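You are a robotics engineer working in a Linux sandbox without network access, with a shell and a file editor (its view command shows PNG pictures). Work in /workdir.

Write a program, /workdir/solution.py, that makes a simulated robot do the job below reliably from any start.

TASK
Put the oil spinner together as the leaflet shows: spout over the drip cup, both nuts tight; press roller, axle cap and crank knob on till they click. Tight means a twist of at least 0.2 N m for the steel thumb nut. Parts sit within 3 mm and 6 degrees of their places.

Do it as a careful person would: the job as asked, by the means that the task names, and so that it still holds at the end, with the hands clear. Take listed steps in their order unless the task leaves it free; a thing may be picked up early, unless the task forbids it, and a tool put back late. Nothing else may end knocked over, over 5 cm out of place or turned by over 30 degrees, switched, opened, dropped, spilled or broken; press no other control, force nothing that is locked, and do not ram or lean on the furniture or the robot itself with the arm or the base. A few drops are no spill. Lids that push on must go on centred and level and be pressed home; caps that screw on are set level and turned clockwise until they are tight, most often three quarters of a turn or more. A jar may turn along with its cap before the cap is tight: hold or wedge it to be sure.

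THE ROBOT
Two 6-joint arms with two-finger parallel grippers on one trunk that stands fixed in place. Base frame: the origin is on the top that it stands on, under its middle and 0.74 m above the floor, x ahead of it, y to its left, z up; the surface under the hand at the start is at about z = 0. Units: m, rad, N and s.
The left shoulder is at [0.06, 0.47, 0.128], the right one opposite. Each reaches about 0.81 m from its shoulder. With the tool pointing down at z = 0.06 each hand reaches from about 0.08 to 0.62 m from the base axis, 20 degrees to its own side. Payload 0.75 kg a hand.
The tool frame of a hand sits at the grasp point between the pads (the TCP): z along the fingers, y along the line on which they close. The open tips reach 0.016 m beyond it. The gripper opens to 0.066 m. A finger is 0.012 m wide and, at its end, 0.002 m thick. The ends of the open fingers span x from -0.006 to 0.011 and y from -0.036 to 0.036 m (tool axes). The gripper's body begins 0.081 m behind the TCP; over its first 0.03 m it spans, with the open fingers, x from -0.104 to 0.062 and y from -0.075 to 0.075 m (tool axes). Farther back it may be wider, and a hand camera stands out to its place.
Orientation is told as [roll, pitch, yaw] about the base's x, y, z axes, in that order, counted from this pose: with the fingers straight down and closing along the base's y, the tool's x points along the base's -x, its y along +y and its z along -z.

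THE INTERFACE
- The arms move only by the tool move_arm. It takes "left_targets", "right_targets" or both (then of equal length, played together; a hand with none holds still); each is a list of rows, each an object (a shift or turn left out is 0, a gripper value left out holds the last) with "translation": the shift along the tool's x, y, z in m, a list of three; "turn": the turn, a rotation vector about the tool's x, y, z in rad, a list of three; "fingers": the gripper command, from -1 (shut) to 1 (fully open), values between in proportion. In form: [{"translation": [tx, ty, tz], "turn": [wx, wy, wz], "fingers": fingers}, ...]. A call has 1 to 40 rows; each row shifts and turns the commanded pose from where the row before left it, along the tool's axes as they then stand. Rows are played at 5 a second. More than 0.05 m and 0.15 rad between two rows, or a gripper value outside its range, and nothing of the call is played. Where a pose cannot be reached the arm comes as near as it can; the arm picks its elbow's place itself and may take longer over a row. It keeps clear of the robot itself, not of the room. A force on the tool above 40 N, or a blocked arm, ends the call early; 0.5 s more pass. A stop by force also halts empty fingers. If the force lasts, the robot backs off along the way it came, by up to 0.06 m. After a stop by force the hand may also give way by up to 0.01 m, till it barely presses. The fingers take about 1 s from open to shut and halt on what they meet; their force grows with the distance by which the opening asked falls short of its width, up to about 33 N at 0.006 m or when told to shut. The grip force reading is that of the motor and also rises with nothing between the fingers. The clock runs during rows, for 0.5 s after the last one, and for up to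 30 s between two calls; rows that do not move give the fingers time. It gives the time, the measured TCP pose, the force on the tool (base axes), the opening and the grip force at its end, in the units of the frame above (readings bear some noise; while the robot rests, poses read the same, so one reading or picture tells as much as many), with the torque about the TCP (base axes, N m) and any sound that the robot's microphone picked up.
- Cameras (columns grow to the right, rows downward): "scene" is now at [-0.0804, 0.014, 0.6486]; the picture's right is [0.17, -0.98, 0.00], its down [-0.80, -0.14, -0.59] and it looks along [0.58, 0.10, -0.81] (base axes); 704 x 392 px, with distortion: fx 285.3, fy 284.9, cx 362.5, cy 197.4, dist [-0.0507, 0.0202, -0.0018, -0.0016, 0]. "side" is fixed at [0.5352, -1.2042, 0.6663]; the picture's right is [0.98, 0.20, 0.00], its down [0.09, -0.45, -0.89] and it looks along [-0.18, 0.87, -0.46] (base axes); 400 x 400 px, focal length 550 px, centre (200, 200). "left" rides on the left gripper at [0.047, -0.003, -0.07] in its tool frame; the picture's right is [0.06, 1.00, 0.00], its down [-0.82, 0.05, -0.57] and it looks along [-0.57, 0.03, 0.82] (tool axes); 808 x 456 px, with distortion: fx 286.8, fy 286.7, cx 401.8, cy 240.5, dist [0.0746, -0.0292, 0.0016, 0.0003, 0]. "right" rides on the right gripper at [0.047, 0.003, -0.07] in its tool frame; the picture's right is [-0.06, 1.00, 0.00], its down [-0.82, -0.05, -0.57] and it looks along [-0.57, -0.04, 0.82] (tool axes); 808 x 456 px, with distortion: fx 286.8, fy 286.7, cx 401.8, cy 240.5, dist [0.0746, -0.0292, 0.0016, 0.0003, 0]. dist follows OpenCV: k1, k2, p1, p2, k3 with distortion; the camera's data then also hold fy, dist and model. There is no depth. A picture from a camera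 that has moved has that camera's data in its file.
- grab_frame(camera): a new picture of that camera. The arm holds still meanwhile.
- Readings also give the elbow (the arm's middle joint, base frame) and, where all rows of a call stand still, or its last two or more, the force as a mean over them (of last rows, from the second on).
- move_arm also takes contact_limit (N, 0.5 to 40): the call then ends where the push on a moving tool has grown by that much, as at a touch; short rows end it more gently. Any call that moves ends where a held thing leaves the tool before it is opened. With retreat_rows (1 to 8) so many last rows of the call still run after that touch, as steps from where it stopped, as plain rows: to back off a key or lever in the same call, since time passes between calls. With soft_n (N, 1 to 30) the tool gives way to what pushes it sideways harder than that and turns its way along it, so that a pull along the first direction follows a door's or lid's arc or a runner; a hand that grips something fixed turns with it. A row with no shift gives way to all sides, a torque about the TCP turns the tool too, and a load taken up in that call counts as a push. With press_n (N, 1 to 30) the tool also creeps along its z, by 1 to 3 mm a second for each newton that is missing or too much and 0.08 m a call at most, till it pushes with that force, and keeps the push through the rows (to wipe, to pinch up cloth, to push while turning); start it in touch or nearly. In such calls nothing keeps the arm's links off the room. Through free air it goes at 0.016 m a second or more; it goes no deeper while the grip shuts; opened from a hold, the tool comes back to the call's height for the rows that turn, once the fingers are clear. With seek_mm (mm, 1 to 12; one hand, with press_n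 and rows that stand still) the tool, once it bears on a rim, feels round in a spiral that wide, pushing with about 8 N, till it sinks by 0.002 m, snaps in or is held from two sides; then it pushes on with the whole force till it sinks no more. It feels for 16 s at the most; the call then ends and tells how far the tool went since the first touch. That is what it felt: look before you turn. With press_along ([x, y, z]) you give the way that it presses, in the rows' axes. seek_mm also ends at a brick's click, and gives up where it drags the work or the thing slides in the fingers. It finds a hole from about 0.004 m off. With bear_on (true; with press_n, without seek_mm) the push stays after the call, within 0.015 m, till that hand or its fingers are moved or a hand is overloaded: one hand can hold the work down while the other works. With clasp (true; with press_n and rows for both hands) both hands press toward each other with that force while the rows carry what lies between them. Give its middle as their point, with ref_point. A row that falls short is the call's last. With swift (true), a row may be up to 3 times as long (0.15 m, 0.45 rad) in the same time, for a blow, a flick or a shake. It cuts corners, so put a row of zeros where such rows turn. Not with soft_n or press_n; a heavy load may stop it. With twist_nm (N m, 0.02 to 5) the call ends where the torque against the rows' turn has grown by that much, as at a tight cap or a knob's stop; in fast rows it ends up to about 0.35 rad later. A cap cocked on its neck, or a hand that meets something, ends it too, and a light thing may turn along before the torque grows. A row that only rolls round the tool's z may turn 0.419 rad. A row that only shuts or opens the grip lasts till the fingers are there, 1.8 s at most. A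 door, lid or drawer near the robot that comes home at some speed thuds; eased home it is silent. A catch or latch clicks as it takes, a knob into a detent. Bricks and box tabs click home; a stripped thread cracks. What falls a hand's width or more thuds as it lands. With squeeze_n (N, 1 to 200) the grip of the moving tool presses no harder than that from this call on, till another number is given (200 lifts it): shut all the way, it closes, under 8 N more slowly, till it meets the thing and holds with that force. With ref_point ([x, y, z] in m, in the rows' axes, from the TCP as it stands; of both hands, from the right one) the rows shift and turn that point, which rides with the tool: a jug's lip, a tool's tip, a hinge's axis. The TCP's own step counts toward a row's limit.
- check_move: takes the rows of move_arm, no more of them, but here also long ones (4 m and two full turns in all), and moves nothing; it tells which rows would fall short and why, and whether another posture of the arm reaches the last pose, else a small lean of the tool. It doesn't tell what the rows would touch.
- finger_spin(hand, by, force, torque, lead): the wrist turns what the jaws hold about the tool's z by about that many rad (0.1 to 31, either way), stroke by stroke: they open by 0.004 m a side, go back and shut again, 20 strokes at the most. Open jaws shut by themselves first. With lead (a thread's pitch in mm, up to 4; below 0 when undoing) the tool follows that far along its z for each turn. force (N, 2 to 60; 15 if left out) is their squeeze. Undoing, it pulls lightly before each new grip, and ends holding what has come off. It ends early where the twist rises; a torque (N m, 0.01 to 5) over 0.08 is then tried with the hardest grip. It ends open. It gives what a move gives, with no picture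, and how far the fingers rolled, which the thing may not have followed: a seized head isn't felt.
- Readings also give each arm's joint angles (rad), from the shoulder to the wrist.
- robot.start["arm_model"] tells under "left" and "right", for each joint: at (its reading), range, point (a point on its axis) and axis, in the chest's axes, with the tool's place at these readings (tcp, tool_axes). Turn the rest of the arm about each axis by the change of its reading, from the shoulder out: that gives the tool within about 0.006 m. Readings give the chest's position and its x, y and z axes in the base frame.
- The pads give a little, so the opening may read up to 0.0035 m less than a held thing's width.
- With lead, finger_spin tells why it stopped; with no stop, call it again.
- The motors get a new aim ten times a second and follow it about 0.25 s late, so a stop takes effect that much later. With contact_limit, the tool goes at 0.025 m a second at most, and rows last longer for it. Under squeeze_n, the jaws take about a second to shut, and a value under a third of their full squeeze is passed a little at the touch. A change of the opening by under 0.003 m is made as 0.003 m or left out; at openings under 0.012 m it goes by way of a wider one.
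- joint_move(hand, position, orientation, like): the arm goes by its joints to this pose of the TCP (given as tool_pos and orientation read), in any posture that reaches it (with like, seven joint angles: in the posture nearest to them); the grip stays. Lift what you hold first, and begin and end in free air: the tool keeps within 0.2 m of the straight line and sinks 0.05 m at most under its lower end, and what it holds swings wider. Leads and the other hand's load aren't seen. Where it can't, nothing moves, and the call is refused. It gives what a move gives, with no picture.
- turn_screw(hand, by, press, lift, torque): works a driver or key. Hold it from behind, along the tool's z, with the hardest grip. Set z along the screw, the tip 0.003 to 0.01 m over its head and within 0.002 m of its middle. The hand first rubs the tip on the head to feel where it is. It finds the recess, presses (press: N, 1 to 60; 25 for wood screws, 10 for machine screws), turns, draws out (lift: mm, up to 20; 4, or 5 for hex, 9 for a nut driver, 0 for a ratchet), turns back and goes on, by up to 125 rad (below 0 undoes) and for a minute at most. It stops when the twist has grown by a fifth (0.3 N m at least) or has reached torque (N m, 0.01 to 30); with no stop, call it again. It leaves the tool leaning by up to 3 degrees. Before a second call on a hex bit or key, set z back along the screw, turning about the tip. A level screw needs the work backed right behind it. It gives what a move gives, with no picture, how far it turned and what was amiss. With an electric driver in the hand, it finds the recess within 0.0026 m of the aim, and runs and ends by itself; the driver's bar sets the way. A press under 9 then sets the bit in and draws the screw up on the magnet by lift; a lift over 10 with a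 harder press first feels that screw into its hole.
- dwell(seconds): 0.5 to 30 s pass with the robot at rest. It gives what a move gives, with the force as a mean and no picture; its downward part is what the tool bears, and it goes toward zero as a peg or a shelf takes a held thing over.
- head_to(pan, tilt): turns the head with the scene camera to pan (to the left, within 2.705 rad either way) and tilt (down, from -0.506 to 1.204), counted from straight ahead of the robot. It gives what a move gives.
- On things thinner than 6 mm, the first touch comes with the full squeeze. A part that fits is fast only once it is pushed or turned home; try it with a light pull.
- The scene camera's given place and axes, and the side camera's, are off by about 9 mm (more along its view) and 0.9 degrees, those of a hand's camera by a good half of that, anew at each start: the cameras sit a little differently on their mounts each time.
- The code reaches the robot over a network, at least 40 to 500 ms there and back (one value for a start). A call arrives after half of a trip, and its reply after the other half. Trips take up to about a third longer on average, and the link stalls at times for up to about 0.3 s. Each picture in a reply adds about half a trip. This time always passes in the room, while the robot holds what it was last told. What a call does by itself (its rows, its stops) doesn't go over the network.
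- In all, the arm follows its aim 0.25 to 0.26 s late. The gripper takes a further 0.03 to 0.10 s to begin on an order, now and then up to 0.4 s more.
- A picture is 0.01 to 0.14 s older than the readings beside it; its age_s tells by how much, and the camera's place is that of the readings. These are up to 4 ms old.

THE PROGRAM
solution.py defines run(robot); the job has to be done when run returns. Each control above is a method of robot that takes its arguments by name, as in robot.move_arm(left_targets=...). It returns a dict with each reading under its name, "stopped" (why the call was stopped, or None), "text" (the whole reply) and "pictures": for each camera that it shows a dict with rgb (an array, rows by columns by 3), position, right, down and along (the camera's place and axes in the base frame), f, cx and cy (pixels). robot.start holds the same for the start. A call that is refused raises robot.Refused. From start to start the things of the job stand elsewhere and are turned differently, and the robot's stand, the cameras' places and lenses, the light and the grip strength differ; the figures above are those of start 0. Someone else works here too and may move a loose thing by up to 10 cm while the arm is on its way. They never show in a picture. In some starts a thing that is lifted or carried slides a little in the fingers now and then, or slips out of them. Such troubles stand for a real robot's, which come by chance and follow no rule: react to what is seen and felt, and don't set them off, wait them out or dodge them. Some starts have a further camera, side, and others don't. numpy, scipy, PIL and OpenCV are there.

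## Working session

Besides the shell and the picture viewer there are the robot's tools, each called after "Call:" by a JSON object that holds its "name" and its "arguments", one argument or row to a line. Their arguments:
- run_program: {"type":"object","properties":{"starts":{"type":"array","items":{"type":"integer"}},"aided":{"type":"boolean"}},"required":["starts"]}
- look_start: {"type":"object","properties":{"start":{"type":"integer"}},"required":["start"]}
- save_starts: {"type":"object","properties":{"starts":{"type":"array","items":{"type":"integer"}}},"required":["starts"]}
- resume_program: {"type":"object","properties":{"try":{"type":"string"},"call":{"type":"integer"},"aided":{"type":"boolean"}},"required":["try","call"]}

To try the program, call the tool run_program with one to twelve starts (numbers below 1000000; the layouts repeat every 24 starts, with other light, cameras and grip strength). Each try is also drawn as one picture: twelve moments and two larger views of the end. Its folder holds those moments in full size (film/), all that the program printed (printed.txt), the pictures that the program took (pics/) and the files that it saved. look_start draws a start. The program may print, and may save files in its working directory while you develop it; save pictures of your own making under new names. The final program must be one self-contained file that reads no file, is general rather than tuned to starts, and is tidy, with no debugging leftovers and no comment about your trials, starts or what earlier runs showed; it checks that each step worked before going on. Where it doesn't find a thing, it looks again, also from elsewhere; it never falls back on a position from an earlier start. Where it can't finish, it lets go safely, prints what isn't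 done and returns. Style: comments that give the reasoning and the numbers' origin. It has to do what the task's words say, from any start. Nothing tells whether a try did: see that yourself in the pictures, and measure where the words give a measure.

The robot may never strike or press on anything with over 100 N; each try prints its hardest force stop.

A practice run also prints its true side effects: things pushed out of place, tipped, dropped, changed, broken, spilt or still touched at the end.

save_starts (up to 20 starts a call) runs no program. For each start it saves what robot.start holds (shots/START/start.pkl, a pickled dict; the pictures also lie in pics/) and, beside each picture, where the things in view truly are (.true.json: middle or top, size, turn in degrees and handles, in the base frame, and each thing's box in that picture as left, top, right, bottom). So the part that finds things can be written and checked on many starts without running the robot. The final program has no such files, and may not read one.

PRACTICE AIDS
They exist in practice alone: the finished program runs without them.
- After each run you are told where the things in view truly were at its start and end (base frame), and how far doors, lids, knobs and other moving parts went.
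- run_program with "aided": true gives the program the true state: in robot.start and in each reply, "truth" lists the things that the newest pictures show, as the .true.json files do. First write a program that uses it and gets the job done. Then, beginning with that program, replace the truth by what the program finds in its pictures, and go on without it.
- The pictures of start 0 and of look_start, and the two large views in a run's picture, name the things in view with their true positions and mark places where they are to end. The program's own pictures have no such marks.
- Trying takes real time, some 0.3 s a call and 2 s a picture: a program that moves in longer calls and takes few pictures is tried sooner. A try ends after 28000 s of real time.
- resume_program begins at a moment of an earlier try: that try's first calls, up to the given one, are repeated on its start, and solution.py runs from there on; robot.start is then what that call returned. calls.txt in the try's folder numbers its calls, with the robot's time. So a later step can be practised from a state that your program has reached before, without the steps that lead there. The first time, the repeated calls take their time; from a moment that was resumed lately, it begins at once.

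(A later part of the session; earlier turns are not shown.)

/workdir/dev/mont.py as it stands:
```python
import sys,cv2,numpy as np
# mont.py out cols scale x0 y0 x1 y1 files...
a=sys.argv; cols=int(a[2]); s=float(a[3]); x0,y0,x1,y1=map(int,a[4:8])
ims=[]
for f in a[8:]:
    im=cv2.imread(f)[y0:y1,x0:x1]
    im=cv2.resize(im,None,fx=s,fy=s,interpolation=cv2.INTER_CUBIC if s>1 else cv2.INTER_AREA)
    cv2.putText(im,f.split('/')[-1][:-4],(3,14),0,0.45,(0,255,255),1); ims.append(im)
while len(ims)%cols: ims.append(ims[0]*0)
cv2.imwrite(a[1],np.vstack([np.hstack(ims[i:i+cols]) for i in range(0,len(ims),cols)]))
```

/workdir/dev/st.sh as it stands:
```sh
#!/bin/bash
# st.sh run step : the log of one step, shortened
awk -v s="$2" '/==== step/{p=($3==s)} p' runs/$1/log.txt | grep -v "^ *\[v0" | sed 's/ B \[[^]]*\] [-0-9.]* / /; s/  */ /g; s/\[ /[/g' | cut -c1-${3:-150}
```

```bash
cd /workdir; dev/st.sh 031_start10 9 150 | grep -v "^measure\|^spot\|^slip\| rest " | head -42
```

```text
==== step 9 call 403 time 683.70 cpu 60.33
chain thumb nut 13.40 [('right', np.int64(4)), ('left', np.int64(9))]
move thumb nut right False 0.00
 T [-112.32 -1.03 165. ] tilt 0 yaw 53.00 [0.158, 0.172] 
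 T [-112.32 -1.03 165. ] tilt 0 yaw 53.00 [0.158, 0.172] 
gripped thumb nut 24.80 21.50
 T [-112.32 -1.03 165. ] tilt 0 yaw 53.00 [0.158, 0.172] 
 T [-140.94 -494.61 7. ] tilt 0 yaw -96.00 [0.0, 0.014] inhand err [9.02 -3.06 0.1 ]
grip thumb nut 0.45 122 [0. 0.02 -0. 0.11 -0.05 0.19] free 0.77 [0.18 2.83 -0.02 0.01 -0.05 0.44]
 T [-112.32 -1.03 165. ] tilt 0 yaw 53.00 [0.158, 0.172] 
 T [-288.92 -205.98 62. ] tilt 1 yaw -21.00 [0.055, 0.069] inhand err [3.2 -7.76 -0.54]
 T [-112.32 -1.03 165. ] tilt 0 yaw 53.00 [0.158, 0.172] 
chain thumb nut 3.39 [('left', np.int64(9))]
move thumb nut left True 37.00
 T [-112.32 -1.03 165. ] tilt 0 yaw 53.00 [0.158, 0.172] 
 T [-112.32 -1.03 165. ] tilt 0 yaw 53.00 [0.158, 0.172] 
gripped thumb nut 24.50 21.60
 T [-112.32 -1.03 165. ] tilt 0 yaw 53.00 [0.158, 0.172] 
 T [-289.89 -203.97 7. ] tilt 0 yaw -21.00 [0.0, 0.014] inhand err [4.34 -4. -0.15]
grip thumb nut 0.83 161 [0.02 0.15 -0.09 0.08 0.19 -0.06] free 0.82 [0.22 0.24 -0.18 0.09 -0.01 -0.15]
 T [-112.32 -1.03 165. ] tilt 0 yaw 53.00 [0.158, 0.172] 
 T [105.86 7.16 193. ] tilt 2 yaw 107.00 [0.186, 0.201] inhand err [-0.73 2.95 -1.02]
SLIPPED
base 0.50 6 [0.01 -0.02 0.08 -0. ] 0.10
 off [-0.3 0.96 -0.54 3.34 -5.79 21.06]
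 T [-112.32 -1.03 165. ] tilt 0 yaw 53.00 [0.158, 0.172] 
 T [105.86 7.16 193. ] tilt 2 yaw 107.00 [0.186, 0.201] inhand err [-0.9 2.96 -0.28]
 T [-112.32 -1.03 165. ] tilt 0 yaw 53.00 [0.158, 0.172] 
 T [103.89 9.19 181. ] tilt 1 yaw 107.00 [0.174, 0.188] inhand err [-2.04 2.88 0.32]
base 0.33 6 [0.01 -0. 0.05 0. ] 0.06
 off [-1.47 -1.01 -0.12 3.79 -8.38 8.44]
settled 2.13 0.14
in -0.26 [-0.01 0.22 -0.03 1.62 -2.89 2.34] [15.8, -21.2, 8.6]
stroke 1.72 5.65 -0.02 [-0.15, -0.26, 0.26] [-16.8, 12.0, -0.1] [-0.34 -1.41 0.25 -1.17 -0.41 -4.88] 24.50
 regrip 3.58 21.80 [-0.13, -0.25, -0.16]
MISHAP the fingers did not shut on the nut 
 T [-112.32 -1.03 165. ] tilt 0 yaw 53.00 [0.158, 0.172] 
 T [119.01 15.93 171. ] tilt 94 yaw -30.00 [0.152, 0.19] 
 T [-112.32 -1.03 165. ] tilt 0 yaw 53.00 [0.158, 0.172] 
 T [119.01 15.93 171. ] tilt 94 yaw -30.00 [0.152, 0.19] 
base 0.12 33 [0.11 -0.57 0.88 0.03] 1.23
 heights 0.30 0.28 -0.27 2.32
```

```bash
cd /workdir; grep -n "later crank\|chain crank\|move crank" runs/031_start11/log.txt | cut -c1-120 | head -12; grep "out of reach" runs/031_start11/log.txt | head -2 | cut -c1-400; grep "^49[0-5] " runs/031_start11/calls.txt | cut -c1-200; dev/st.sh 031_start11 13 150 | grep "^gripped\|^measure" | head -6; python dev/mont.py /tmp/m.jpg 2 0.6 0 0 1212 684 $(ls runs/031_start11/v049*.jpg | head -2); ls runs/031_start11/film | head -20
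```

```text
73:later crank knob inf
78:chain crank knob 20.12 [('left', np.int64(25)), ('left', np.int64(11))]
578:chain crank knob 7.18 [('left', np.int64(11))]
579:move crank knob left True -35.00
590:chain crank knob 10.18 [('left', np.int64(11))]
591:move crank knob left True -35.00
602:chain crank knob 11.49 [('left', np.int64(0))]
603:move crank knob left True 50.00
614:chain crank knob 13.19 [('left', np.int64(11))]
615:move crank knob left True -35.00
625:chain crank knob 14.45 [('left', np.int64(0))]
626:move crank knob left True 50.00
   >> 491 move_arm left hand out of reach, approached as far as the arm can: row 4 (row 4: the arm would meet the robot's body; short by 0.013 m and 0.0 rad)
   >> 507 move_arm left hand out of reach, approached as far as the arm can: row 6 (row 6: the arm would meet the robot's body; short by 0.004 m and 0.0 rad)
490 884.9 s grab_frame
491 886.4 s move_arm
492 886.5 s grab_frame
493 887.6 s move_arm
494 888.6 s move_arm
495 889.5 s move_arm
measure crank knob 0.77 [-0.79 0.31 -0.02]
measure crank knob 0.64 [0.04 -0.31 -0.05]
gripped crank knob 0.00 24.50
measure crank knob 0.76 [0.03 0.29 -0.02]
measure crank knob 0.70 [0.02 -0.22 -0.05]
gripped crank knob 0.00 26.10
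00_0s.png
01_36s.png
02_96s.png
03_155s.png
04_224s.png
05_332s.png
06_443s.png
07_671s.png
08_774s.png
09_860s.png
10_976s.png
11_1042s.png
```

View /tmp/m.jpg

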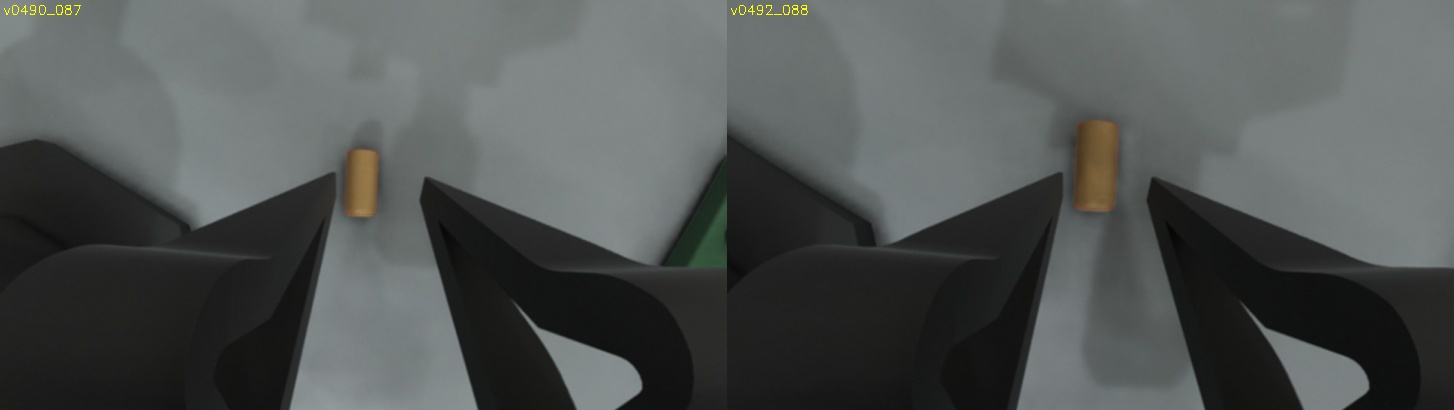

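```bash
cd /workdir; ls; wc -l src/*; cat src/a_head.py src/e_arm.py
```

```text
build.py
dev
pics
runs
shots
solution.py
src
start0
   116 src/a_head.py
   263 src/b_shapes.py
   166 src/c_vision.py
   330 src/d_find.py
   247 src/e_arm.py
   328 src/f_plan.py
   336 src/g_bench.py
   579 src/h_job.py
    12 src/i_run.py
  2377 total
"""Puts the oil spinner together.

The leaflet's order: bush and cup, drum, basket, lid, two sleeves, bar, two nuts, wheel and roller, cap and knob.

The holes leave about half a millimetre of play, while the arms' readings are off by millimetres and degrees.
So each arm first measures its own errors by looking at the spinner's base from several sides. After that every
part is measured by the hand's camera on the table, in the fingers and in its place, by fitting its outline
to the picture. A part that one grip cannot take all the way is set down and taken again, by either hand.

Frames are 4 x 4 matrices, in metres; shapes are given in millimetres.
"""
from dataclasses import dataclass
from functools import cached_property

import cv2
import numpy as np
from numpy.lib.stride_tricks import sliding_window_view
from scipy.optimize import least_squares
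from scipy.spatial import ConvexHull, cKDTree
from scipy.spatial.transform import Rotation

MM = 1e-3
DEG = np.pi / 180
EYE = np.eye(4)
X, Y, Z = 0, 1, 2


class Mishap(Exception):
    """A step went wrong in a way that looking again and starting it anew may mend."""


# ---------------------------------------------------------------- frames

def frame(turn=np.eye(3), place=(0, 0, 0)):
    result = np.eye(4)
    result[:3, :3], result[:3, 3] = turn, place
    return result


def shift(x=0.0, y=0.0, z=0.0):
    """A shift, or an array of them."""
    place = np.stack(np.broadcast_arrays(x, y, z), -1)
    result = np.tile(EYE, place.shape[:-1] + (1, 1))
    result[..., :3, 3] = place
    return result


def spin(axis, angle):
    """A turn about a coordinate axis, or an array of them."""
    result = np.tile(EYE, np.shape(angle) + (1, 1))
    i, j = (axis + 1) % 3, (axis + 2) % 3
    result[..., i, i] = result[..., j, j] = np.cos(angle)
    result[..., j, i], result[..., i, j] = np.sin(angle), -np.sin(angle)
    return result


def nudge(step):
    """The frame of a rotation vector followed by a shift (six numbers)."""
    return frame(Rotation.from_rotvec(step[:3]).as_matrix(), step[3:])


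def step_of(pose):
    """The inverse of nudge, also for an array of frames."""
    return np.concatenate([Rotation.from_matrix(pose[..., :3, :3]).as_rotvec(), pose[..., :3, 3]], -1)


def inv(pose):
    result = np.zeros_like(pose)
    result[..., :3, :3] = np.swapaxes(pose[..., :3, :3], -1, -2)
    result[..., :3, 3:] = -result[..., :3, :3] @ pose[..., :3, 3:]
    result[..., 3, 3] = 1
    return result


def apply(pose, points):
    """Points (n x 3, or a single one) carried by a frame or by each of an array of frames."""
    points = np.asarray(points, float)
    moved = np.atleast_2d(points) @ np.swapaxes(pose[..., :3, :3], -1, -2) + pose[..., None, :3, 3]
    return moved[..., 0, :] if points.ndim == 1 else moved


def about(point, motion):
    """The motion, given in the room's axes, with its turn centred on the point."""
    return shift(*point) @ motion @ shift(*-np.asarray(point))


def length(vectors):
    return np.linalg.norm(vectors, axis=-1)


def unit(vectors):
    return vectors / (length(vectors)[..., None] + 1e-12)


def span(low, high, step):
    """Evenly spaced values with both ends, at most one step apart."""
    return np.linspace(low, high, max(int(np.ceil((high - low) / step - 1e-9)), 1) + 1)


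def grid(*axes):
    return [values.ravel() for values in np.meshgrid(*axes, indexing="ij")]


def yaw_of(pose):
    return np.arctan2(pose[1, 0], pose[0, 0])


def flattened(pose):
    """The pose as it would stand on the table."""
    return shift(*pose[:2, 3]) @ spin(Z, yaw_of(pose))


def lean_of(pose):
    return np.arccos(np.clip(pose[2, 2], -1, 1))


# ---------------------------------------------------------------- the arms

# Link lengths from robot.start["arm_model"]. The joint angles used here are zero with the arm stretched out
# level; the limits are the model's, a little narrowed.
UPPER_ARM, FOREARM, HAND = 0.3059, 0.3, 0.1998
FLANGE = spin(Y, 90 * DEG)
LOWEST = np.array([-2.9, -3.1, 0.0, -2.0, 0.25, -2.9])
HIGHEST = np.array([2.9, -0.25, 2.6, 2.0, 2.1, 2.9])
STRETCH = 0.595                 # shoulder to wrist; at the full 0.606 the elbow would have no control left
DOWNWARD = spin(Y, 180 * DEG)   # the tool at orientation zero
FULL_OPENING = 66 * MM

# A joint comes to rest short of its aim: by its friction, either way, and by its sag. Both were measured over
# many moves, in degrees, as a constant and a share for each N m that the arm's own weight puts on the joint.
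FRICTION = np.array([[0.16, 0.53, 0.44, 0.1, 0.22, 0.14], [0, 0.08, 0, 0, 0, 0]]) * DEG
SAG = np.array([[0, 0.18, 0.41, 0, 0, 0], [0, 0.15, 0, 0.66, 0.28, 0]]) * DEG


def links(angles):
    """The frames of elbow, wrist and tool, from the shoulder."""
    q = np.moveaxis(angles, -1, 0)
    elbow = spin(Z, q[0]) @ spin(Y, q[1]) @ shift(UPPER_ARM)
    wrist = elbow @ spin(Y, q[2]) @ shift(FOREARM)
    return elbow, wrist, wrist @ spin(X, q[3]) @ spin(Y, q[4]) @ spin(X, q[5]) @ shift(HAND) @ FLANGE


def angles_for(tool):
    """Joint angles, elbow up, for tool frames given from the shoulder, and the stretch that they take."""
    wrist = tool[..., :3, 3] - HAND * tool[..., :3, Z]
    stretch = length(wrist)
    far = np.clip(stretch, 0.02, UPPER_ARM + FOREARM - 1e-6)
    swing = np.arctan2(wrist[..., Y], wrist[..., X])
    lift = -np.arcsin(wrist[..., Z] / stretch) - np.arccos((UPPER_ARM**2 + far**2 - FOREARM**2) / (2 * UPPER_ARM * far))
    bend = np.arccos((far**2 - UPPER_ARM**2 - FOREARM**2) / (2 * UPPER_ARM * FOREARM))
    rest = spin(Y, -lift - bend) @ spin(Z, -swing) @ tool @ FLANGE.T
    return np.stack([swing, lift, bend, np.arctan2(rest[..., 1, 0], -rest[..., 2, 0]),
                     np.arccos(np.clip(rest[..., 0, 0], -1, 1)), np.arctan2(rest[..., 0, 1], rest[..., 0, 2])], -1), stretch


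def burden(angles):
    """The moments (N m) of the arm's weight that matter, taking 8, 9 and 9 N for upper arm, forearm and hand."""
    elbow, wrist, tool = links(angles)
    hand = 9 * 0.4 * (tool - wrist)[..., :3, 3]
    arm = 8.5 * elbow[..., :3, 3] + 13.5 * wrist[..., :3, 3] + hand
    axes = (elbow[..., :3, Y], wrist[..., :3, X], (wrist @ spin(X, angles[..., 3]))[..., :3, Y])
    result = np.zeros(angles.shape)
    for joint, axis, lever in zip((1, 3, 4), axes, (arm, hand, hand)):
        result[..., joint] = axis[..., Y] * lever[..., X] - axis[..., X] * lever[..., Y]
    return result


def eased(count):
    """Shares of a way for so many rows, starting and ending gently."""
    speed = np.minimum(np.minimum(np.arange(count), np.arange(count)[::-1]) + 0.5, 2.0)
    return np.cumsum(speed) / speed.sum()


def rows_for(way, turn, pace):
    """How many eased rows a move of that length and turn takes at this share of the greatest speed."""
    return int(np.ceil(max(way / 0.04, turn / 0.12) / pace + 1.5))


class Link:
    """The line to the robot, with its latest readings and the sounds it has reported."""

    def __init__(self, robot):
        self.robot, self.reply, self.heard = robot, robot.start, ""

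    def call(self, control, **arguments):
        try:
            self.reply = getattr(self.robot, control)(**arguments)
        except self.robot.Refused as refusal:
            raise Mishap(f"{control} was refused: {refusal}") from refusal
        self.heard += str(self.reply.get("heard", ""))
        return self.reply

    def picture(self, camera):
        return self.robot.grab_frame(camera=camera)["pictures"][camera]


class Arm:
    """One arm. angles are the joints as read; pose is where the tool truly is, given the measured errors."""

    def __init__(self, link, side):
        self.link, self.side = link, side
        start = link.robot.start
        self.shoulder = shift(*np.add(start["chest position"], start["arm_model"][side]["point"][1]))
        self.read_mount = inv(self.read_pose) @ View(start["pictures"][side]).read
        self.set_errors(np.zeros(18))
        self.aim = self.read_pose       # the commanded pose, from which the rows count
        self.bias = np.zeros(6)         # what the friction model leaves unexplained, such as a load's sag
        self.moves = 0                  # free moves since the load last changed
        self.held = None
        self.errand = None              # while the hand is down among things: its goal, and how far it came down

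    def set_errors(self, errors):
        """The errors of the shoulder's frame, of the six joints' zeros and of the camera's mount."""
        self.errors, self.zeros = errors, errors[6:12]
        self.root, self.mount = self.shoulder @ nudge(errors[:6]), self.read_mount @ nudge(errors[12:])

    def reading(self, name):
        return self.link.reply[f"{self.side}_{name}"]

    @property
    def read_pose(self):
        return frame(Rotation.from_euler("xyz", self.reading("orientation")).as_matrix(),
                     self.reading("tool_pos")) @ DOWNWARD

    @property
    def angles(self):
        return angles_for(inv(self.shoulder) @ self.read_pose)[0]

    @property
    def pose(self):
        return self.pose_at(self.angles)

    @property
    def opening(self):
        return self.reading("grip_width")

    @property
    def has_lost_load(self):
        return self.held is not None and self.opening < self.held.part.width * MM / 2

    def pose_at(self, angles):
        return self.root @ links(angles + self.zeros)[2]

    def solve(self, poses):
        """The joint angles for true poses, and the spare reach (m), which is negative where there are none."""
        angles, stretch = angles_for(inv(self.root) @ poses)
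        angles = angles - self.zeros
        return angles, np.where(((angles > LOWEST) & (angles < HIGHEST)).all(-1), STRETCH - stretch, -1.0)

    def look(self):
        view = View(self.link.picture(self.side), self.opening)
        view.angles = angles_for(inv(self.shoulder) @ view.read @ inv(self.read_mount))[0]
        self.place_view(view)
        return view

    def place_view(self, view):
        view.mount, view.tool = self.mount, self.pose_at(view.angles)
        view.pose = view.tool @ self.mount

    def take_aim(self):
        """Makes the commanded pose a known one; only in free air."""
        self.aim = self.read_pose
        self.link.call("joint_move", hand=self.side, position=list(self.reading("tool_pos")),
                       orientation=list(self.reading("orientation")))

    def send(self, aims, opening=None, rest=1, **options):
        """Plays rows through the commanded poses, then holds still for some rows."""
        rows = []
        for aim in aims:
            step = step_of(inv(self.aim) @ aim)
            most = 0.41 if abs(np.delete(step, Z)).max() < 1e-7 else 0.145    # a row's limits; a plain roll may be longer
            count = int(max(length(step[:3]) / most, length(step[3:]) / 0.048)) + 1
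            for k in range(count):
                row = step_of(inv(nudge(step * k / count)) @ nudge(step * (k + 1) / count)).round(7)
                rows.append({"translation": row[3:].tolist(), "turn": row[:3].tolist()})
            self.aim = aim
        rows += [{"translation": [0.0, 0.0, 0.0]} for _ in range(rest)]
        if opening is not None:
            rows[0]["fingers"] = float(np.clip(2 * opening / FULL_OPENING - 1, -1, 1))
        for first in range(0, len(rows), 40):
            reply = self.link.call("move_arm", **{f"{self.side}_targets": rows[first:first + 40]}, **options)
            if reply["stopped"]:
                self.aim = self.read_pose
                break
        return reply

    def lead(self, angles, way):
        """The aim's lead over joints that move forward (way 1) or back (-1), or that are to stay put (0)."""
        moments = burden(angles)
        return way * (FRICTION[0] + FRICTION[1] * moments) - SAG[0] - SAG[1] * moments + self.bias

    def drive(self, path, free=True, **options):
        """Moves the joints through the rows of the path. Only moves in free air teach about friction."""
        path = np.atleast_2d(path)
        steps = np.diff(np.vstack([self.angles, path]), axis=0)
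        way = np.sign(steps) * (abs(steps) > 1e-5)
        for k in range(1, len(way)):
            way[k] = np.where(way[k] == 0, way[k - 1], way[k])
        reply = self.send(self.shoulder @ links(path + self.lead(path, way))[2], **options)
        if reply["stopped"]:
            if free:
                raise Mishap(reply["stopped"])
        elif free:
            # Each call's aim is off by about a millimetre at random, so a miss is believed only in part.
            self.bias += max(1 / (self.moves + 1.5), 0.25) * abs(way[-1]) * np.clip(path[-1] - self.angles, -DEG, DEG)
            self.moves += 1
        return reply

    def swept(self, stations, pace=1.0):
        """The rows of a path that runs straight, in joint angles, from station to station."""
        rows = []
        for start, end in zip(stations, stations[1:]):
            poses = self.pose_at(np.linspace(start, end, 9))
            steps = step_of(inv(poses[:-1]) @ poses[1:])
            count = rows_for(length(steps[:, 3:]).sum(), length(steps[:, :3]).sum(), pace)
            rows.append(start + eased(count)[:, None] * (end - start))
        return np.vstack(rows)

    def straight(self, goal, pace=0.5):
        """The rows of a path on which the tool runs straight to the goal."""
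        start = self.pose
        step = step_of(inv(start) @ goal)
        shares = eased(rows_for(length(step[3:]), length(step[:3]), pace))
        return self.solve(np.array([start @ nudge(share * step) for share in shares]))[0]

    def glide(self, goal, pace=0.5, **options):
        return self.drive(self.straight(goal, pace), **options)

    def withdraw(self, **options):
        """Goes straight up to the height from which the errand began."""
        goal, lift = self.errand
        self.glide(shift(z=max(goal[Z, 3] + lift - self.pose[Z, 3], 0)) @ self.pose, **options)
        self.errand = None

    def rates(self, point):
        """How the tool turns and how a point of it (room) moves with each joint: 6 x 6."""
        moved = self.pose_at(self.angles + 1e-5 * np.eye(6)) @ inv(self.pose)
        return step_of(shift(*-point) @ moved @ shift(*point)).T / 1e-5

    def settle(self, goal, point, tolerance=0.5 * MM, turn=2 * DEG):
        """Brings a point of the tool (its frame) to its place in the goal pose; gives the sideways miss.

        Turning the shoulder or the elbow back means crossing up to 20 mm of slack, so the last millimetres are
        made with the swing and the wrist, at the price of a fraction of a degree in lean.
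        """
        allowed = np.array([0.8 * DEG, 0.8 * DEG, turn, tolerance, tolerance, 2 * MM])
        for attempt in range(7):
            here = apply(self.pose, point)
            miss = step_of(shift(*-here) @ goal @ inv(self.pose) @ shift(*here))
            if attempt == 6 or (length(miss[3:5]) < tolerance and (abs(miss) < allowed).all()):
                return length(miss[3:5])
            rates = self.rates(here) / allowed[:, None]
            for joints in ([0, 4], [0, 4, 5], [0, 3, 4, 5], [0, 1, 3, 4, 5], [0, 1, 2, 3, 4, 5]):
                step = np.zeros(6)
                step[joints] = np.linalg.lstsq(rates[:, joints], miss / allowed, rcond=None)[0]
                if abs(rates @ step - miss / allowed).max() < 0.85:
                    break
            self.drive(self.angles + np.where(abs(step) > 0.02 * DEG, step, 0))

    def grip(self, opening, **options):
        return self.send([], opening, **options)
```

```bash
cd /workdir; cat src/f_plan.py
```

```text
# ---------------------------------------------------------------- room to move

class Hull:
    """A convex piece of the hand or its load, in the tool's frame."""

    def __init__(self, corners):
        self.corners = corners
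        self.planes = np.unique(ConvexHull(corners).equations.round(6), axis=0).astype(np.float32)

    @classmethod
    def tapered(cls, *sections):
        """From cross-sections (z, x from, x to, y from, y to), in mm."""
        return cls(np.array([(x, y, z) for z, *sides in sections for x, y in box(*sides)]) * MM)

    @classmethod
    def round_load(cls, part, grip):
        """An upright prism round a part, which sits at grip in the tool's frame."""
        plan = part.body.cloud[:, :2]
        plan = np.unique(plan[(plan @ ring(1, 0, 16)[0][:, :2].T).argmax(0)], axis=0)
        return cls(apply(grip, np.vstack([np.c_[plan, np.full(len(plan), z)] for z in (0, part.height)])))

    def distance(self, points):
        return (points @ self.planes[:, :3].T + self.planes[:, 3]).max(-1)


# From the gripper's given sizes and its pictures. A finger's y counts outwards from its pad.
FINGERTIP = Hull.tapered((15.5, -2, 11.5, 0, 2.5), (-32, -22, 22, 0, 24))
FINGER_ROOT = Hull.tapered((-32, -22, 22, 0, 24), (-48, -28, 40, 0, 42), (-81, -38, 55, 0, 42))
GRIPPER = [Hull.tapered((-81, -45, 62, -75, 75), (-125, -45, 62, -75, 75)),       # rail
           Hull.tapered((-81, -104, -30, -30, 30), (-150, -104, -30, -30, 30)),   # the bracket beside it
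           Hull.tapered((-125, -45, 45, -45, 45), (-240, -45, 45, -45, 45))]      # wrist
FOREARM_RADIUS = 40 * MM
FAR_ENOUGH = 30 * MM    # gaps are not told apart beyond this
SLIM = 4 * MM           # the fingertips' place is known that much better than the rest of the hand's

# The robot's own standing parts, measured in the pictures: the mast, which leans back, and the arms' feet.
ROBOT = Body(Tube(52, 0, 85), Tube(32, 60, 400, turn=spin(Y, -20 * DEG), at=(20, 0, 0)),
             *[Tube(radius, 0, top, at=(60, y, 0)) for y in (-470, 470) for radius, top in ((105, 12), (78, 170))])


def hand_gap(poses, opening, points, load=None):
    """The least distance from the hand, and its load, to any of the points, for each tool pose."""
    hulls = [FINGERTIP, FINGER_ROOT, *GRIPPER] + ([load] if load else [])
    corners = np.vstack([hull.corners for hull in hulls] + [(0, -0.075, 0)])
    low, high = corners.min(0) - FAR_ENOUGH, corners.max(0) + FAR_ENOUGH
    gaps = np.full(len(poses), FAR_ENOUGH)
    for first in range(0, len(poses), 32):
        some = poses[first:first + 32]
        bounds = apply(some, corners).reshape(-1, 3)
        near = points[((points > bounds.min(0) - FAR_ENOUGH) & (points < bounds.max(0) + FAR_ENOUGH)).all(1)]
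        local = apply(inv(some), near).astype(np.float32)
        inside = ((local > low) & (local < high)).all(-1)
        local = local[inside]
        mirrored = np.c_[local[:, X], abs(local[:, Y]) - np.float32(opening / 2), local[:, Z]]
        distances = np.full(inside.shape, FAR_ENOUGH)
        distances[inside] = np.min([FINGERTIP.distance(mirrored) + SLIM, FINGER_ROOT.distance(mirrored)]
                                   + [hull.distance(local) for hull in hulls[2:]], axis=0)
        gaps[first:first + 32] = distances.min(1, initial=FAR_ENOUGH)
    return gaps


def hand_corners(opening, load=None):
    """The corners of the fingertips, and those of all the rest."""
    tips, roots = (np.vstack([(hull.corners + [0, opening / 2, 0]) * [1, side, 1] for side in (-1, 1)])
                   for hull in (FINGERTIP, FINGER_ROOT))
    return tips, np.vstack([roots] + [hull.corners for hull in GRIPPER + ([load] if load else [])])


class Room:
    """What the hands have to keep clear of: points on things, the table and the wall behind the leaflet."""

    def __init__(self, points, wall, floor=0.0):
        self.points, self.wall, self.floor = points, wall, floor

    def above(self, floor):
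        """The room for a hand that takes something from that level as it would from the table."""
        return Room(self.points[self.points[:, Z] > floor + 2 * MM], self.wall, floor)

    @cached_property
    def plan(self):
        return cKDTree(self.points[self.points[:, Z] < 0.15, :2])

    def gap(self, arm, angles, opening, load=None):
        """The distance to things and the wall, and the height of the lowest corner, for each set of angles."""
        elbow, wrist, tool = (arm.root @ pose for pose in links(angles + arm.zeros))
        tips, rest = (apply(tool, corners) for corners in hand_corners(opening, load))
        gaps = np.minimum(hand_gap(tool, opening, self.points, load),
                          self.wall - np.maximum(tips[..., X].max(1), rest[..., X].max(1)))
        forearm = np.linspace(elbow[:, :3, 3], wrist[:, :3, 3], 8)[2:]
        gaps = np.minimum(gaps, self.tall_tree.query(forearm, distance_upper_bound=0.08)[0].min(0) - FOREARM_RADIUS)
        return gaps, np.minimum(tips[..., Z].min(1) + SLIM, rest[..., Z].min(1))

    @cached_property
    def tall_tree(self):
        return cKDTree(self.points[self.points[:, Z] > 0.08])

    def way(self, arm, goal, opening, load=None):
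        """Stations (joint angles) of a short, free way to the goal, or None."""
        ends = np.array([arm.angles, goal])
        end_places = arm.pose_at(ends)[:, :3, 3]

        def leeway(angles):
            gaps, heights = self.gap(arm, angles, opening, load)
            return np.minimum(gaps, heights / 3)    # well above the table, where a small part may lie unseen

        def detours(end):
            pose = arm.pose_at(end)
            inward = unit((arm.root[:3, 3] - pose[:3, 3]) * [1, 1, 0])
            rise, pull = grid([0, 0.03, 0.06, 0.1, 0.15, 0.2], [0, 0.04, 0.09, 0.16])
            angles, spare = arm.solve(shift(pull * inward[X], pull * inward[Y], rise) @ pose)
            return [end] + list(angles[1:][spare[1:] > 0])

        def travel(start, end):
            return length((end - start) * [0.4, 0.4, 0.3, 0.15, 0.15, 0.08])

        def free(start, end):
            key = start.tobytes() + end.tobytes()
            if key not in known:
                angles = np.linspace(start, end, int(travel(start, end) / 0.012) + 2)
                # The arm trails its path by up to 10 mm; near the ends it goes slowly and may pass closer.
                from_ends = length(arm.pose_at(angles)[:, None, :3, 3] - end_places)
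                known[key] = (leeway(angles) >= np.minimum((at_ends - 2 * MM + 0.1 * from_ends).min(1), 18 * MM)).all()
            return known[key]

        known, at_ends = {}, leeway(ends)
        ways = [(ends[0], up, down, ends[1]) for up in detours(ends[0]) for down in detours(ends[1])]
        for stations in sorted(ways, key=lambda way: sum(map(travel, way, way[1:]))):
            if free(*stations[:2]) and free(*stations[2:]) and free(*stations[1:3]):
                return [stations[0]] + [b for a, b in zip(stations, stations[1:]) if travel(a, b) > 0]
        return None


# ---------------------------------------------------------------- grips and routes

TILTS = np.array([-40, -30, -20, -10, 0, 8, 15, 22, 30, 37, 45, 55]) * DEG   # positive lowers the camera's side
SIDE_TILTS = np.r_[70:181:15, 195:311:15] * DEG
PLAY = 7 * MM       # between each open pad and the part
REGRIP = 10.0       # the price of setting a part down and taking it again; the other prices count against it


def open_for(part):
    return min(part.width * MM + 2 * PLAY, FULL_OPENING)


def pad_of(part):
    """The point of the tool that comes to lie between the pads on the part: 4 mm up from the fingertips."""
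    return np.array([part.pad, 0, 11.5]) * MM


def lift_for(part):
    """From the grip up to where the fingertips are well above the part."""
    return max(part.height - part.floor * MM + 35 * MM, 55 * MM)


def grasps_of(part, tilts):
    """Tool frames in the part's frame, grips by tilts, and which of them the part's own shape allows."""
    hands = spin(Y, -tilts) @ DOWNWARD @ shift(*-pad_of(part))
    tips = apply(hands, FINGERTIP.corners[FINGERTIP.corners[:, Z] > 0])[..., Z]
    heights = np.select([np.cos(tilts) > 0.5, np.cos(tilts) < -0.5],
                        [part.floor * MM - tips.min(1), part.height - part.floor * MM - tips.max(1)], part.height / 2)
    x, y, heading = np.array(part.grips).T
    grasps = (shift(x * MM, y * MM) @ spin(Z, heading))[:, None] @ shift(z=heights) @ hands
    allowed = hand_gap(grasps.reshape(-1, 4, 4), open_for(part), part.body.cloud) > SLIM + 0.5 * MM
    return grasps, allowed.reshape(grasps.shape[:2])


@dataclass
class Move:
    arm: Arm
    grasp: np.ndarray    # the tool in the part's frame as it is taken
    target: np.ndarray   # where the part is brought
    final: bool


@dataclass
class Stop:
    """A place where a part is taken or put down, with a price for each arm, grip and tilt."""

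    pose: np.ndarray
    lift: float          # how far the hand goes straight up and down there
    room: Room
    prices: np.ndarray
    checked: np.ndarray  # for each arm, whether nearness is in the prices yet


class Router:
    """Finds the cheapest chain of grips that takes a part from where it lies to its goal.

    Prices are for lean, stretch and nearness to other things, and for being like a tool pose that has failed.
    A move costs the prices at both its ends. Nearness is slow to work out, so it is added only where it counts.
    """

    def __init__(self, arms, part, grasps, allowed, failed, slack=0.0):
        self.arms, self.part, self.grasps, self.allowed, self.failed = arms, part, grasps, allowed, failed
        self.slack = slack    # how much nearer to things than planned a hand may be once it holds the part

    @classmethod
    def for_loose(cls, arms, thing, failed):
        return cls(arms, thing.part, *grasps_of(thing.part, np.r_[TILTS, SIDE_TILTS] if thing.lean else TILTS), failed)

    @classmethod
    def for_held(cls, arm, failed):
        """The grip is given, but a round part may still be put down at any heading."""
        grasps = (spin(Z, HEADINGS if arm.held.part.is_round else HEADINGS[:1]) @ inv(arm.held.pose))[:, None]
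        return cls([arm], arm.held.part, grasps, np.ones(grasps.shape[:2], bool), failed, 3 * MM)

    def stop(self, pose, room, lift=None, extra=0.0):
        lift = lift or lift_for(self.part)
        tools = pose @ self.grasps
        usable = self.allowed & (abs(tools[..., Z, Y]) < 0.5) & (tools[..., Z, Z] < -0.45)
        tools, prices = tools[usable], np.full((len(self.arms),) + usable.shape, np.inf)
        tilt, roll = np.arctan2(-tools[:, Z, X], -tools[:, Z, Z]) / DEG, np.arcsin(tools[:, Z, Y]) / DEG
        tips, rest = (apply(tools, corners)[..., Z].min(1) - room.floor + self.slack
                      for corners in hand_corners(open_for(self.part)))
        common = (0.025 * abs(tilt) + 0.05 * np.maximum(-tilt, 0) + 0.3 * np.maximum(abs(roll) - 7, 0)
                  + np.where((tips > 0.3 * MM) & (rest > 6 * MM), 0, np.inf))
        for other in self.failed:
            common += 3 * ((length(tools[:, :3, 3] - other[:3, 3]) < 0.03) & (np.einsum("nij,ij->n", tools[:, :3, :3], other[:3, :3]) > 2.8))
        for arm, own in zip(self.arms, prices):
            (angles, spare), spare_above = arm.solve(tools), arm.solve(shift(z=lift) @ tools)[1]
            spare = np.minimum(spare, spare_above)
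            price = 0.5 * angles[:, 3] ** 2 + 0.15 * angles[:, 5] ** 2 + 60 * np.maximum(25 * MM - spare, 0)
            own[usable] = np.where(spare > 0, common + price, np.inf)
        return Stop(pose, lift, room, prices + extra, np.zeros(len(self.arms), bool))

    def check(self, stop, number):
        """Raises an arm's prices by how near its open hand comes to other things on its way down."""
        arm, usable = self.arms[number], np.isfinite(stop.prices[number])
        gaps, least = np.full(usable.sum(), FAR_ENOUGH), 6 * MM - self.slack
        for rise in span(0, stop.lift, 35 * MM):
            left = gaps > least
            if left.any():
                angles = arm.solve(shift(z=rise) @ stop.pose @ self.grasps[usable][left])[0]
                gaps[left] = np.minimum(gaps[left], stop.room.gap(arm, angles, open_for(self.part))[0])
        stop.prices[number][usable] += np.where(gaps > least, 4 * np.maximum((22 * MM - gaps) / (16 * MM), 0) ** 2, np.inf)
        stop.checked[number] = True

    def cheapest_of(self, stops):
        """The stop, the grasp and the price that are best for a single taking or putting down."""
        while stops:
            stop = min(stops, key=lambda stop: stop.prices.min() + 0.5 * (not stop.checked.all()))
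            arm, grip, tilt = np.unravel_index(stop.prices.argmin(), stop.prices.shape)
            if stop.checked[arm] or not np.isfinite(stop.prices.min()):
                return stop, self.grasps[grip, tilt], stop.prices.min()
            self.check(stop, arm)
        return None, None, np.inf

    def spots(self, room, leans):
        """Stops at free places on the table, the roomier the cheaper."""
        part, found = self.part, []
        x, y = grid(span(0.09, 0.45, 0.03), span(-0.39, 0.39, 0.03))
        for lean in leans:
            plan = apply(part.resting(lean), part.body.cloud)[:, :2]
            plan = plan[ConvexHull(plan).vertices]
            plan = np.vstack([np.linspace(a, b, 1 + int(length(b - a) / 0.02), endpoint=False)
                              for a, b in zip(plan, np.roll(plan, 1, 0))] + [(0, 0)])
            yaws = HEADINGS[:1] if part.is_round and lean == UPRIGHT else HEADINGS[::2]
            for yaw in yaws:
                stands = shift(x, y) @ spin(Z, yaw)
                free = room.plan.query(apply(stands, np.c_[plan, np.zeros(len(plan))])[..., :2])[0].min(1)
                price = 30 * np.maximum(0.07 - free, 0)
                chosen, apart = [], 0.04 if len(yaws) == 1 else 0.08
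                for k in np.argsort(price + 0.1 * abs(y)):
                    if free[k] > 18 * MM and all(np.hypot(x[k] - x[j], y[k] - y[j]) > apart for j in chosen):
                        chosen.append(k)
                found += [self.stop(stands[k] @ part.resting(lean), room, extra=price[k]) for k in chosen]
        return found

    def first_move(self, start, goal, direct=True):
        """The first move of the cheapest chain, or None. Without direct the chain has a stop on the table."""
        stops = [start, goal]
        chain, total = self.cheapest_chain(stops, 1) if direct else (None, np.inf)
        if total > REGRIP + 2:
            stops += self.spots(goal.room, self.part.rests if lean_of(start.pose) > LYING / 2 else [UPRIGHT])
            other, other_total = self.cheapest_chain(stops, 3)
            chain, total = (other, other_total) if other_total < total else (chain, total)
        if chain is None:
            return None
        arm, kind, stop = chain[0]
        grip, tilt = ((start.prices[arm, :, kind].argmin(), kind) if self.part.is_round
                      else np.unravel_index(kind, self.allowed.shape))
        note("chain", self.part.name, total, [(self.arms[a].side, k) for a, k, _ in chain])
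        return Move(self.arms[arm], self.grasps[grip, tilt], stops[stop].pose, stop == 1)

    def cheapest_chain(self, stops, most):
        """The cheapest chain from the first stop to the second, as [(arm, kind of grasp, stop)], and its price.

        It has one move if most is 1, else from two up to most.
        """
        while True:
            # A round part may be put down at another heading, so only the tilt has to match at both ends.
            prices = np.array([(stop.prices.min(1) if self.part.is_round else stop.prices.reshape(len(self.arms), -1))
                               + 0.5 * ~stop.checked[:, None] for stop in stops]).reshape(len(stops), -1)
            reached, history, best = np.r_[0, np.full(len(stops) - 1, np.inf)], [], (np.inf, 0)
            for count in range(1, most + 1):
                taken = reached[:, None] + prices
                put = taken.min(0) + prices
                history.append((taken.argmin(0), put.argmin(1)))
                reached = put.min(1)
                if (count > 1 or most == 1) and reached[1] < best[0]:
                    best = (reached[1], count)
                reached[:2] = np.inf
                reached += REGRIP
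            if best[1] == 0:
                return None, np.inf
            chain, stop, unchecked = [], 1, set()
            for source, way in history[best[1] - 1::-1]:
                arm, kind = divmod(way[stop], prices.shape[1] // len(self.arms))
                chain.insert(0, (arm, kind, stop))
                unchecked |= {(end, arm) for end in (stop, source[way[stop]]) if not stops[end].checked[arm]}
                stop = source[way[stop]]
            if not unchecked:
                return chain, best[0]
            for stop, arm in unchecked:
                self.check(stops[stop], arm)


def free_arc(arm, room, axis, grasp, opening):
    """The widest range of headings (high, low) through which the hand can go round an upright axis at that grasp."""
    headings = np.arange(0, 720, 4) * DEG
    angles, spare = arm.solve(axis @ spin(Z, headings) @ grasp)
    usable = (spare > 3 * MM) & (abs(angles[:, 3]) < 1.3) & (abs(angles[:, 5]) < 2.7)
    usable[:90][usable[:90]] = usable[90:][usable[90:]] = room.gap(arm, angles[:90][usable[:90]], opening)[0] > 9 * MM
    runs = np.split(np.arange(len(headings)), np.flatnonzero(~usable))
    widest = max(runs, key=len)
    return (headings[widest[-1]], headings[widest[1]]) if len(widest) > 1 else (0.0, 0.0)
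```

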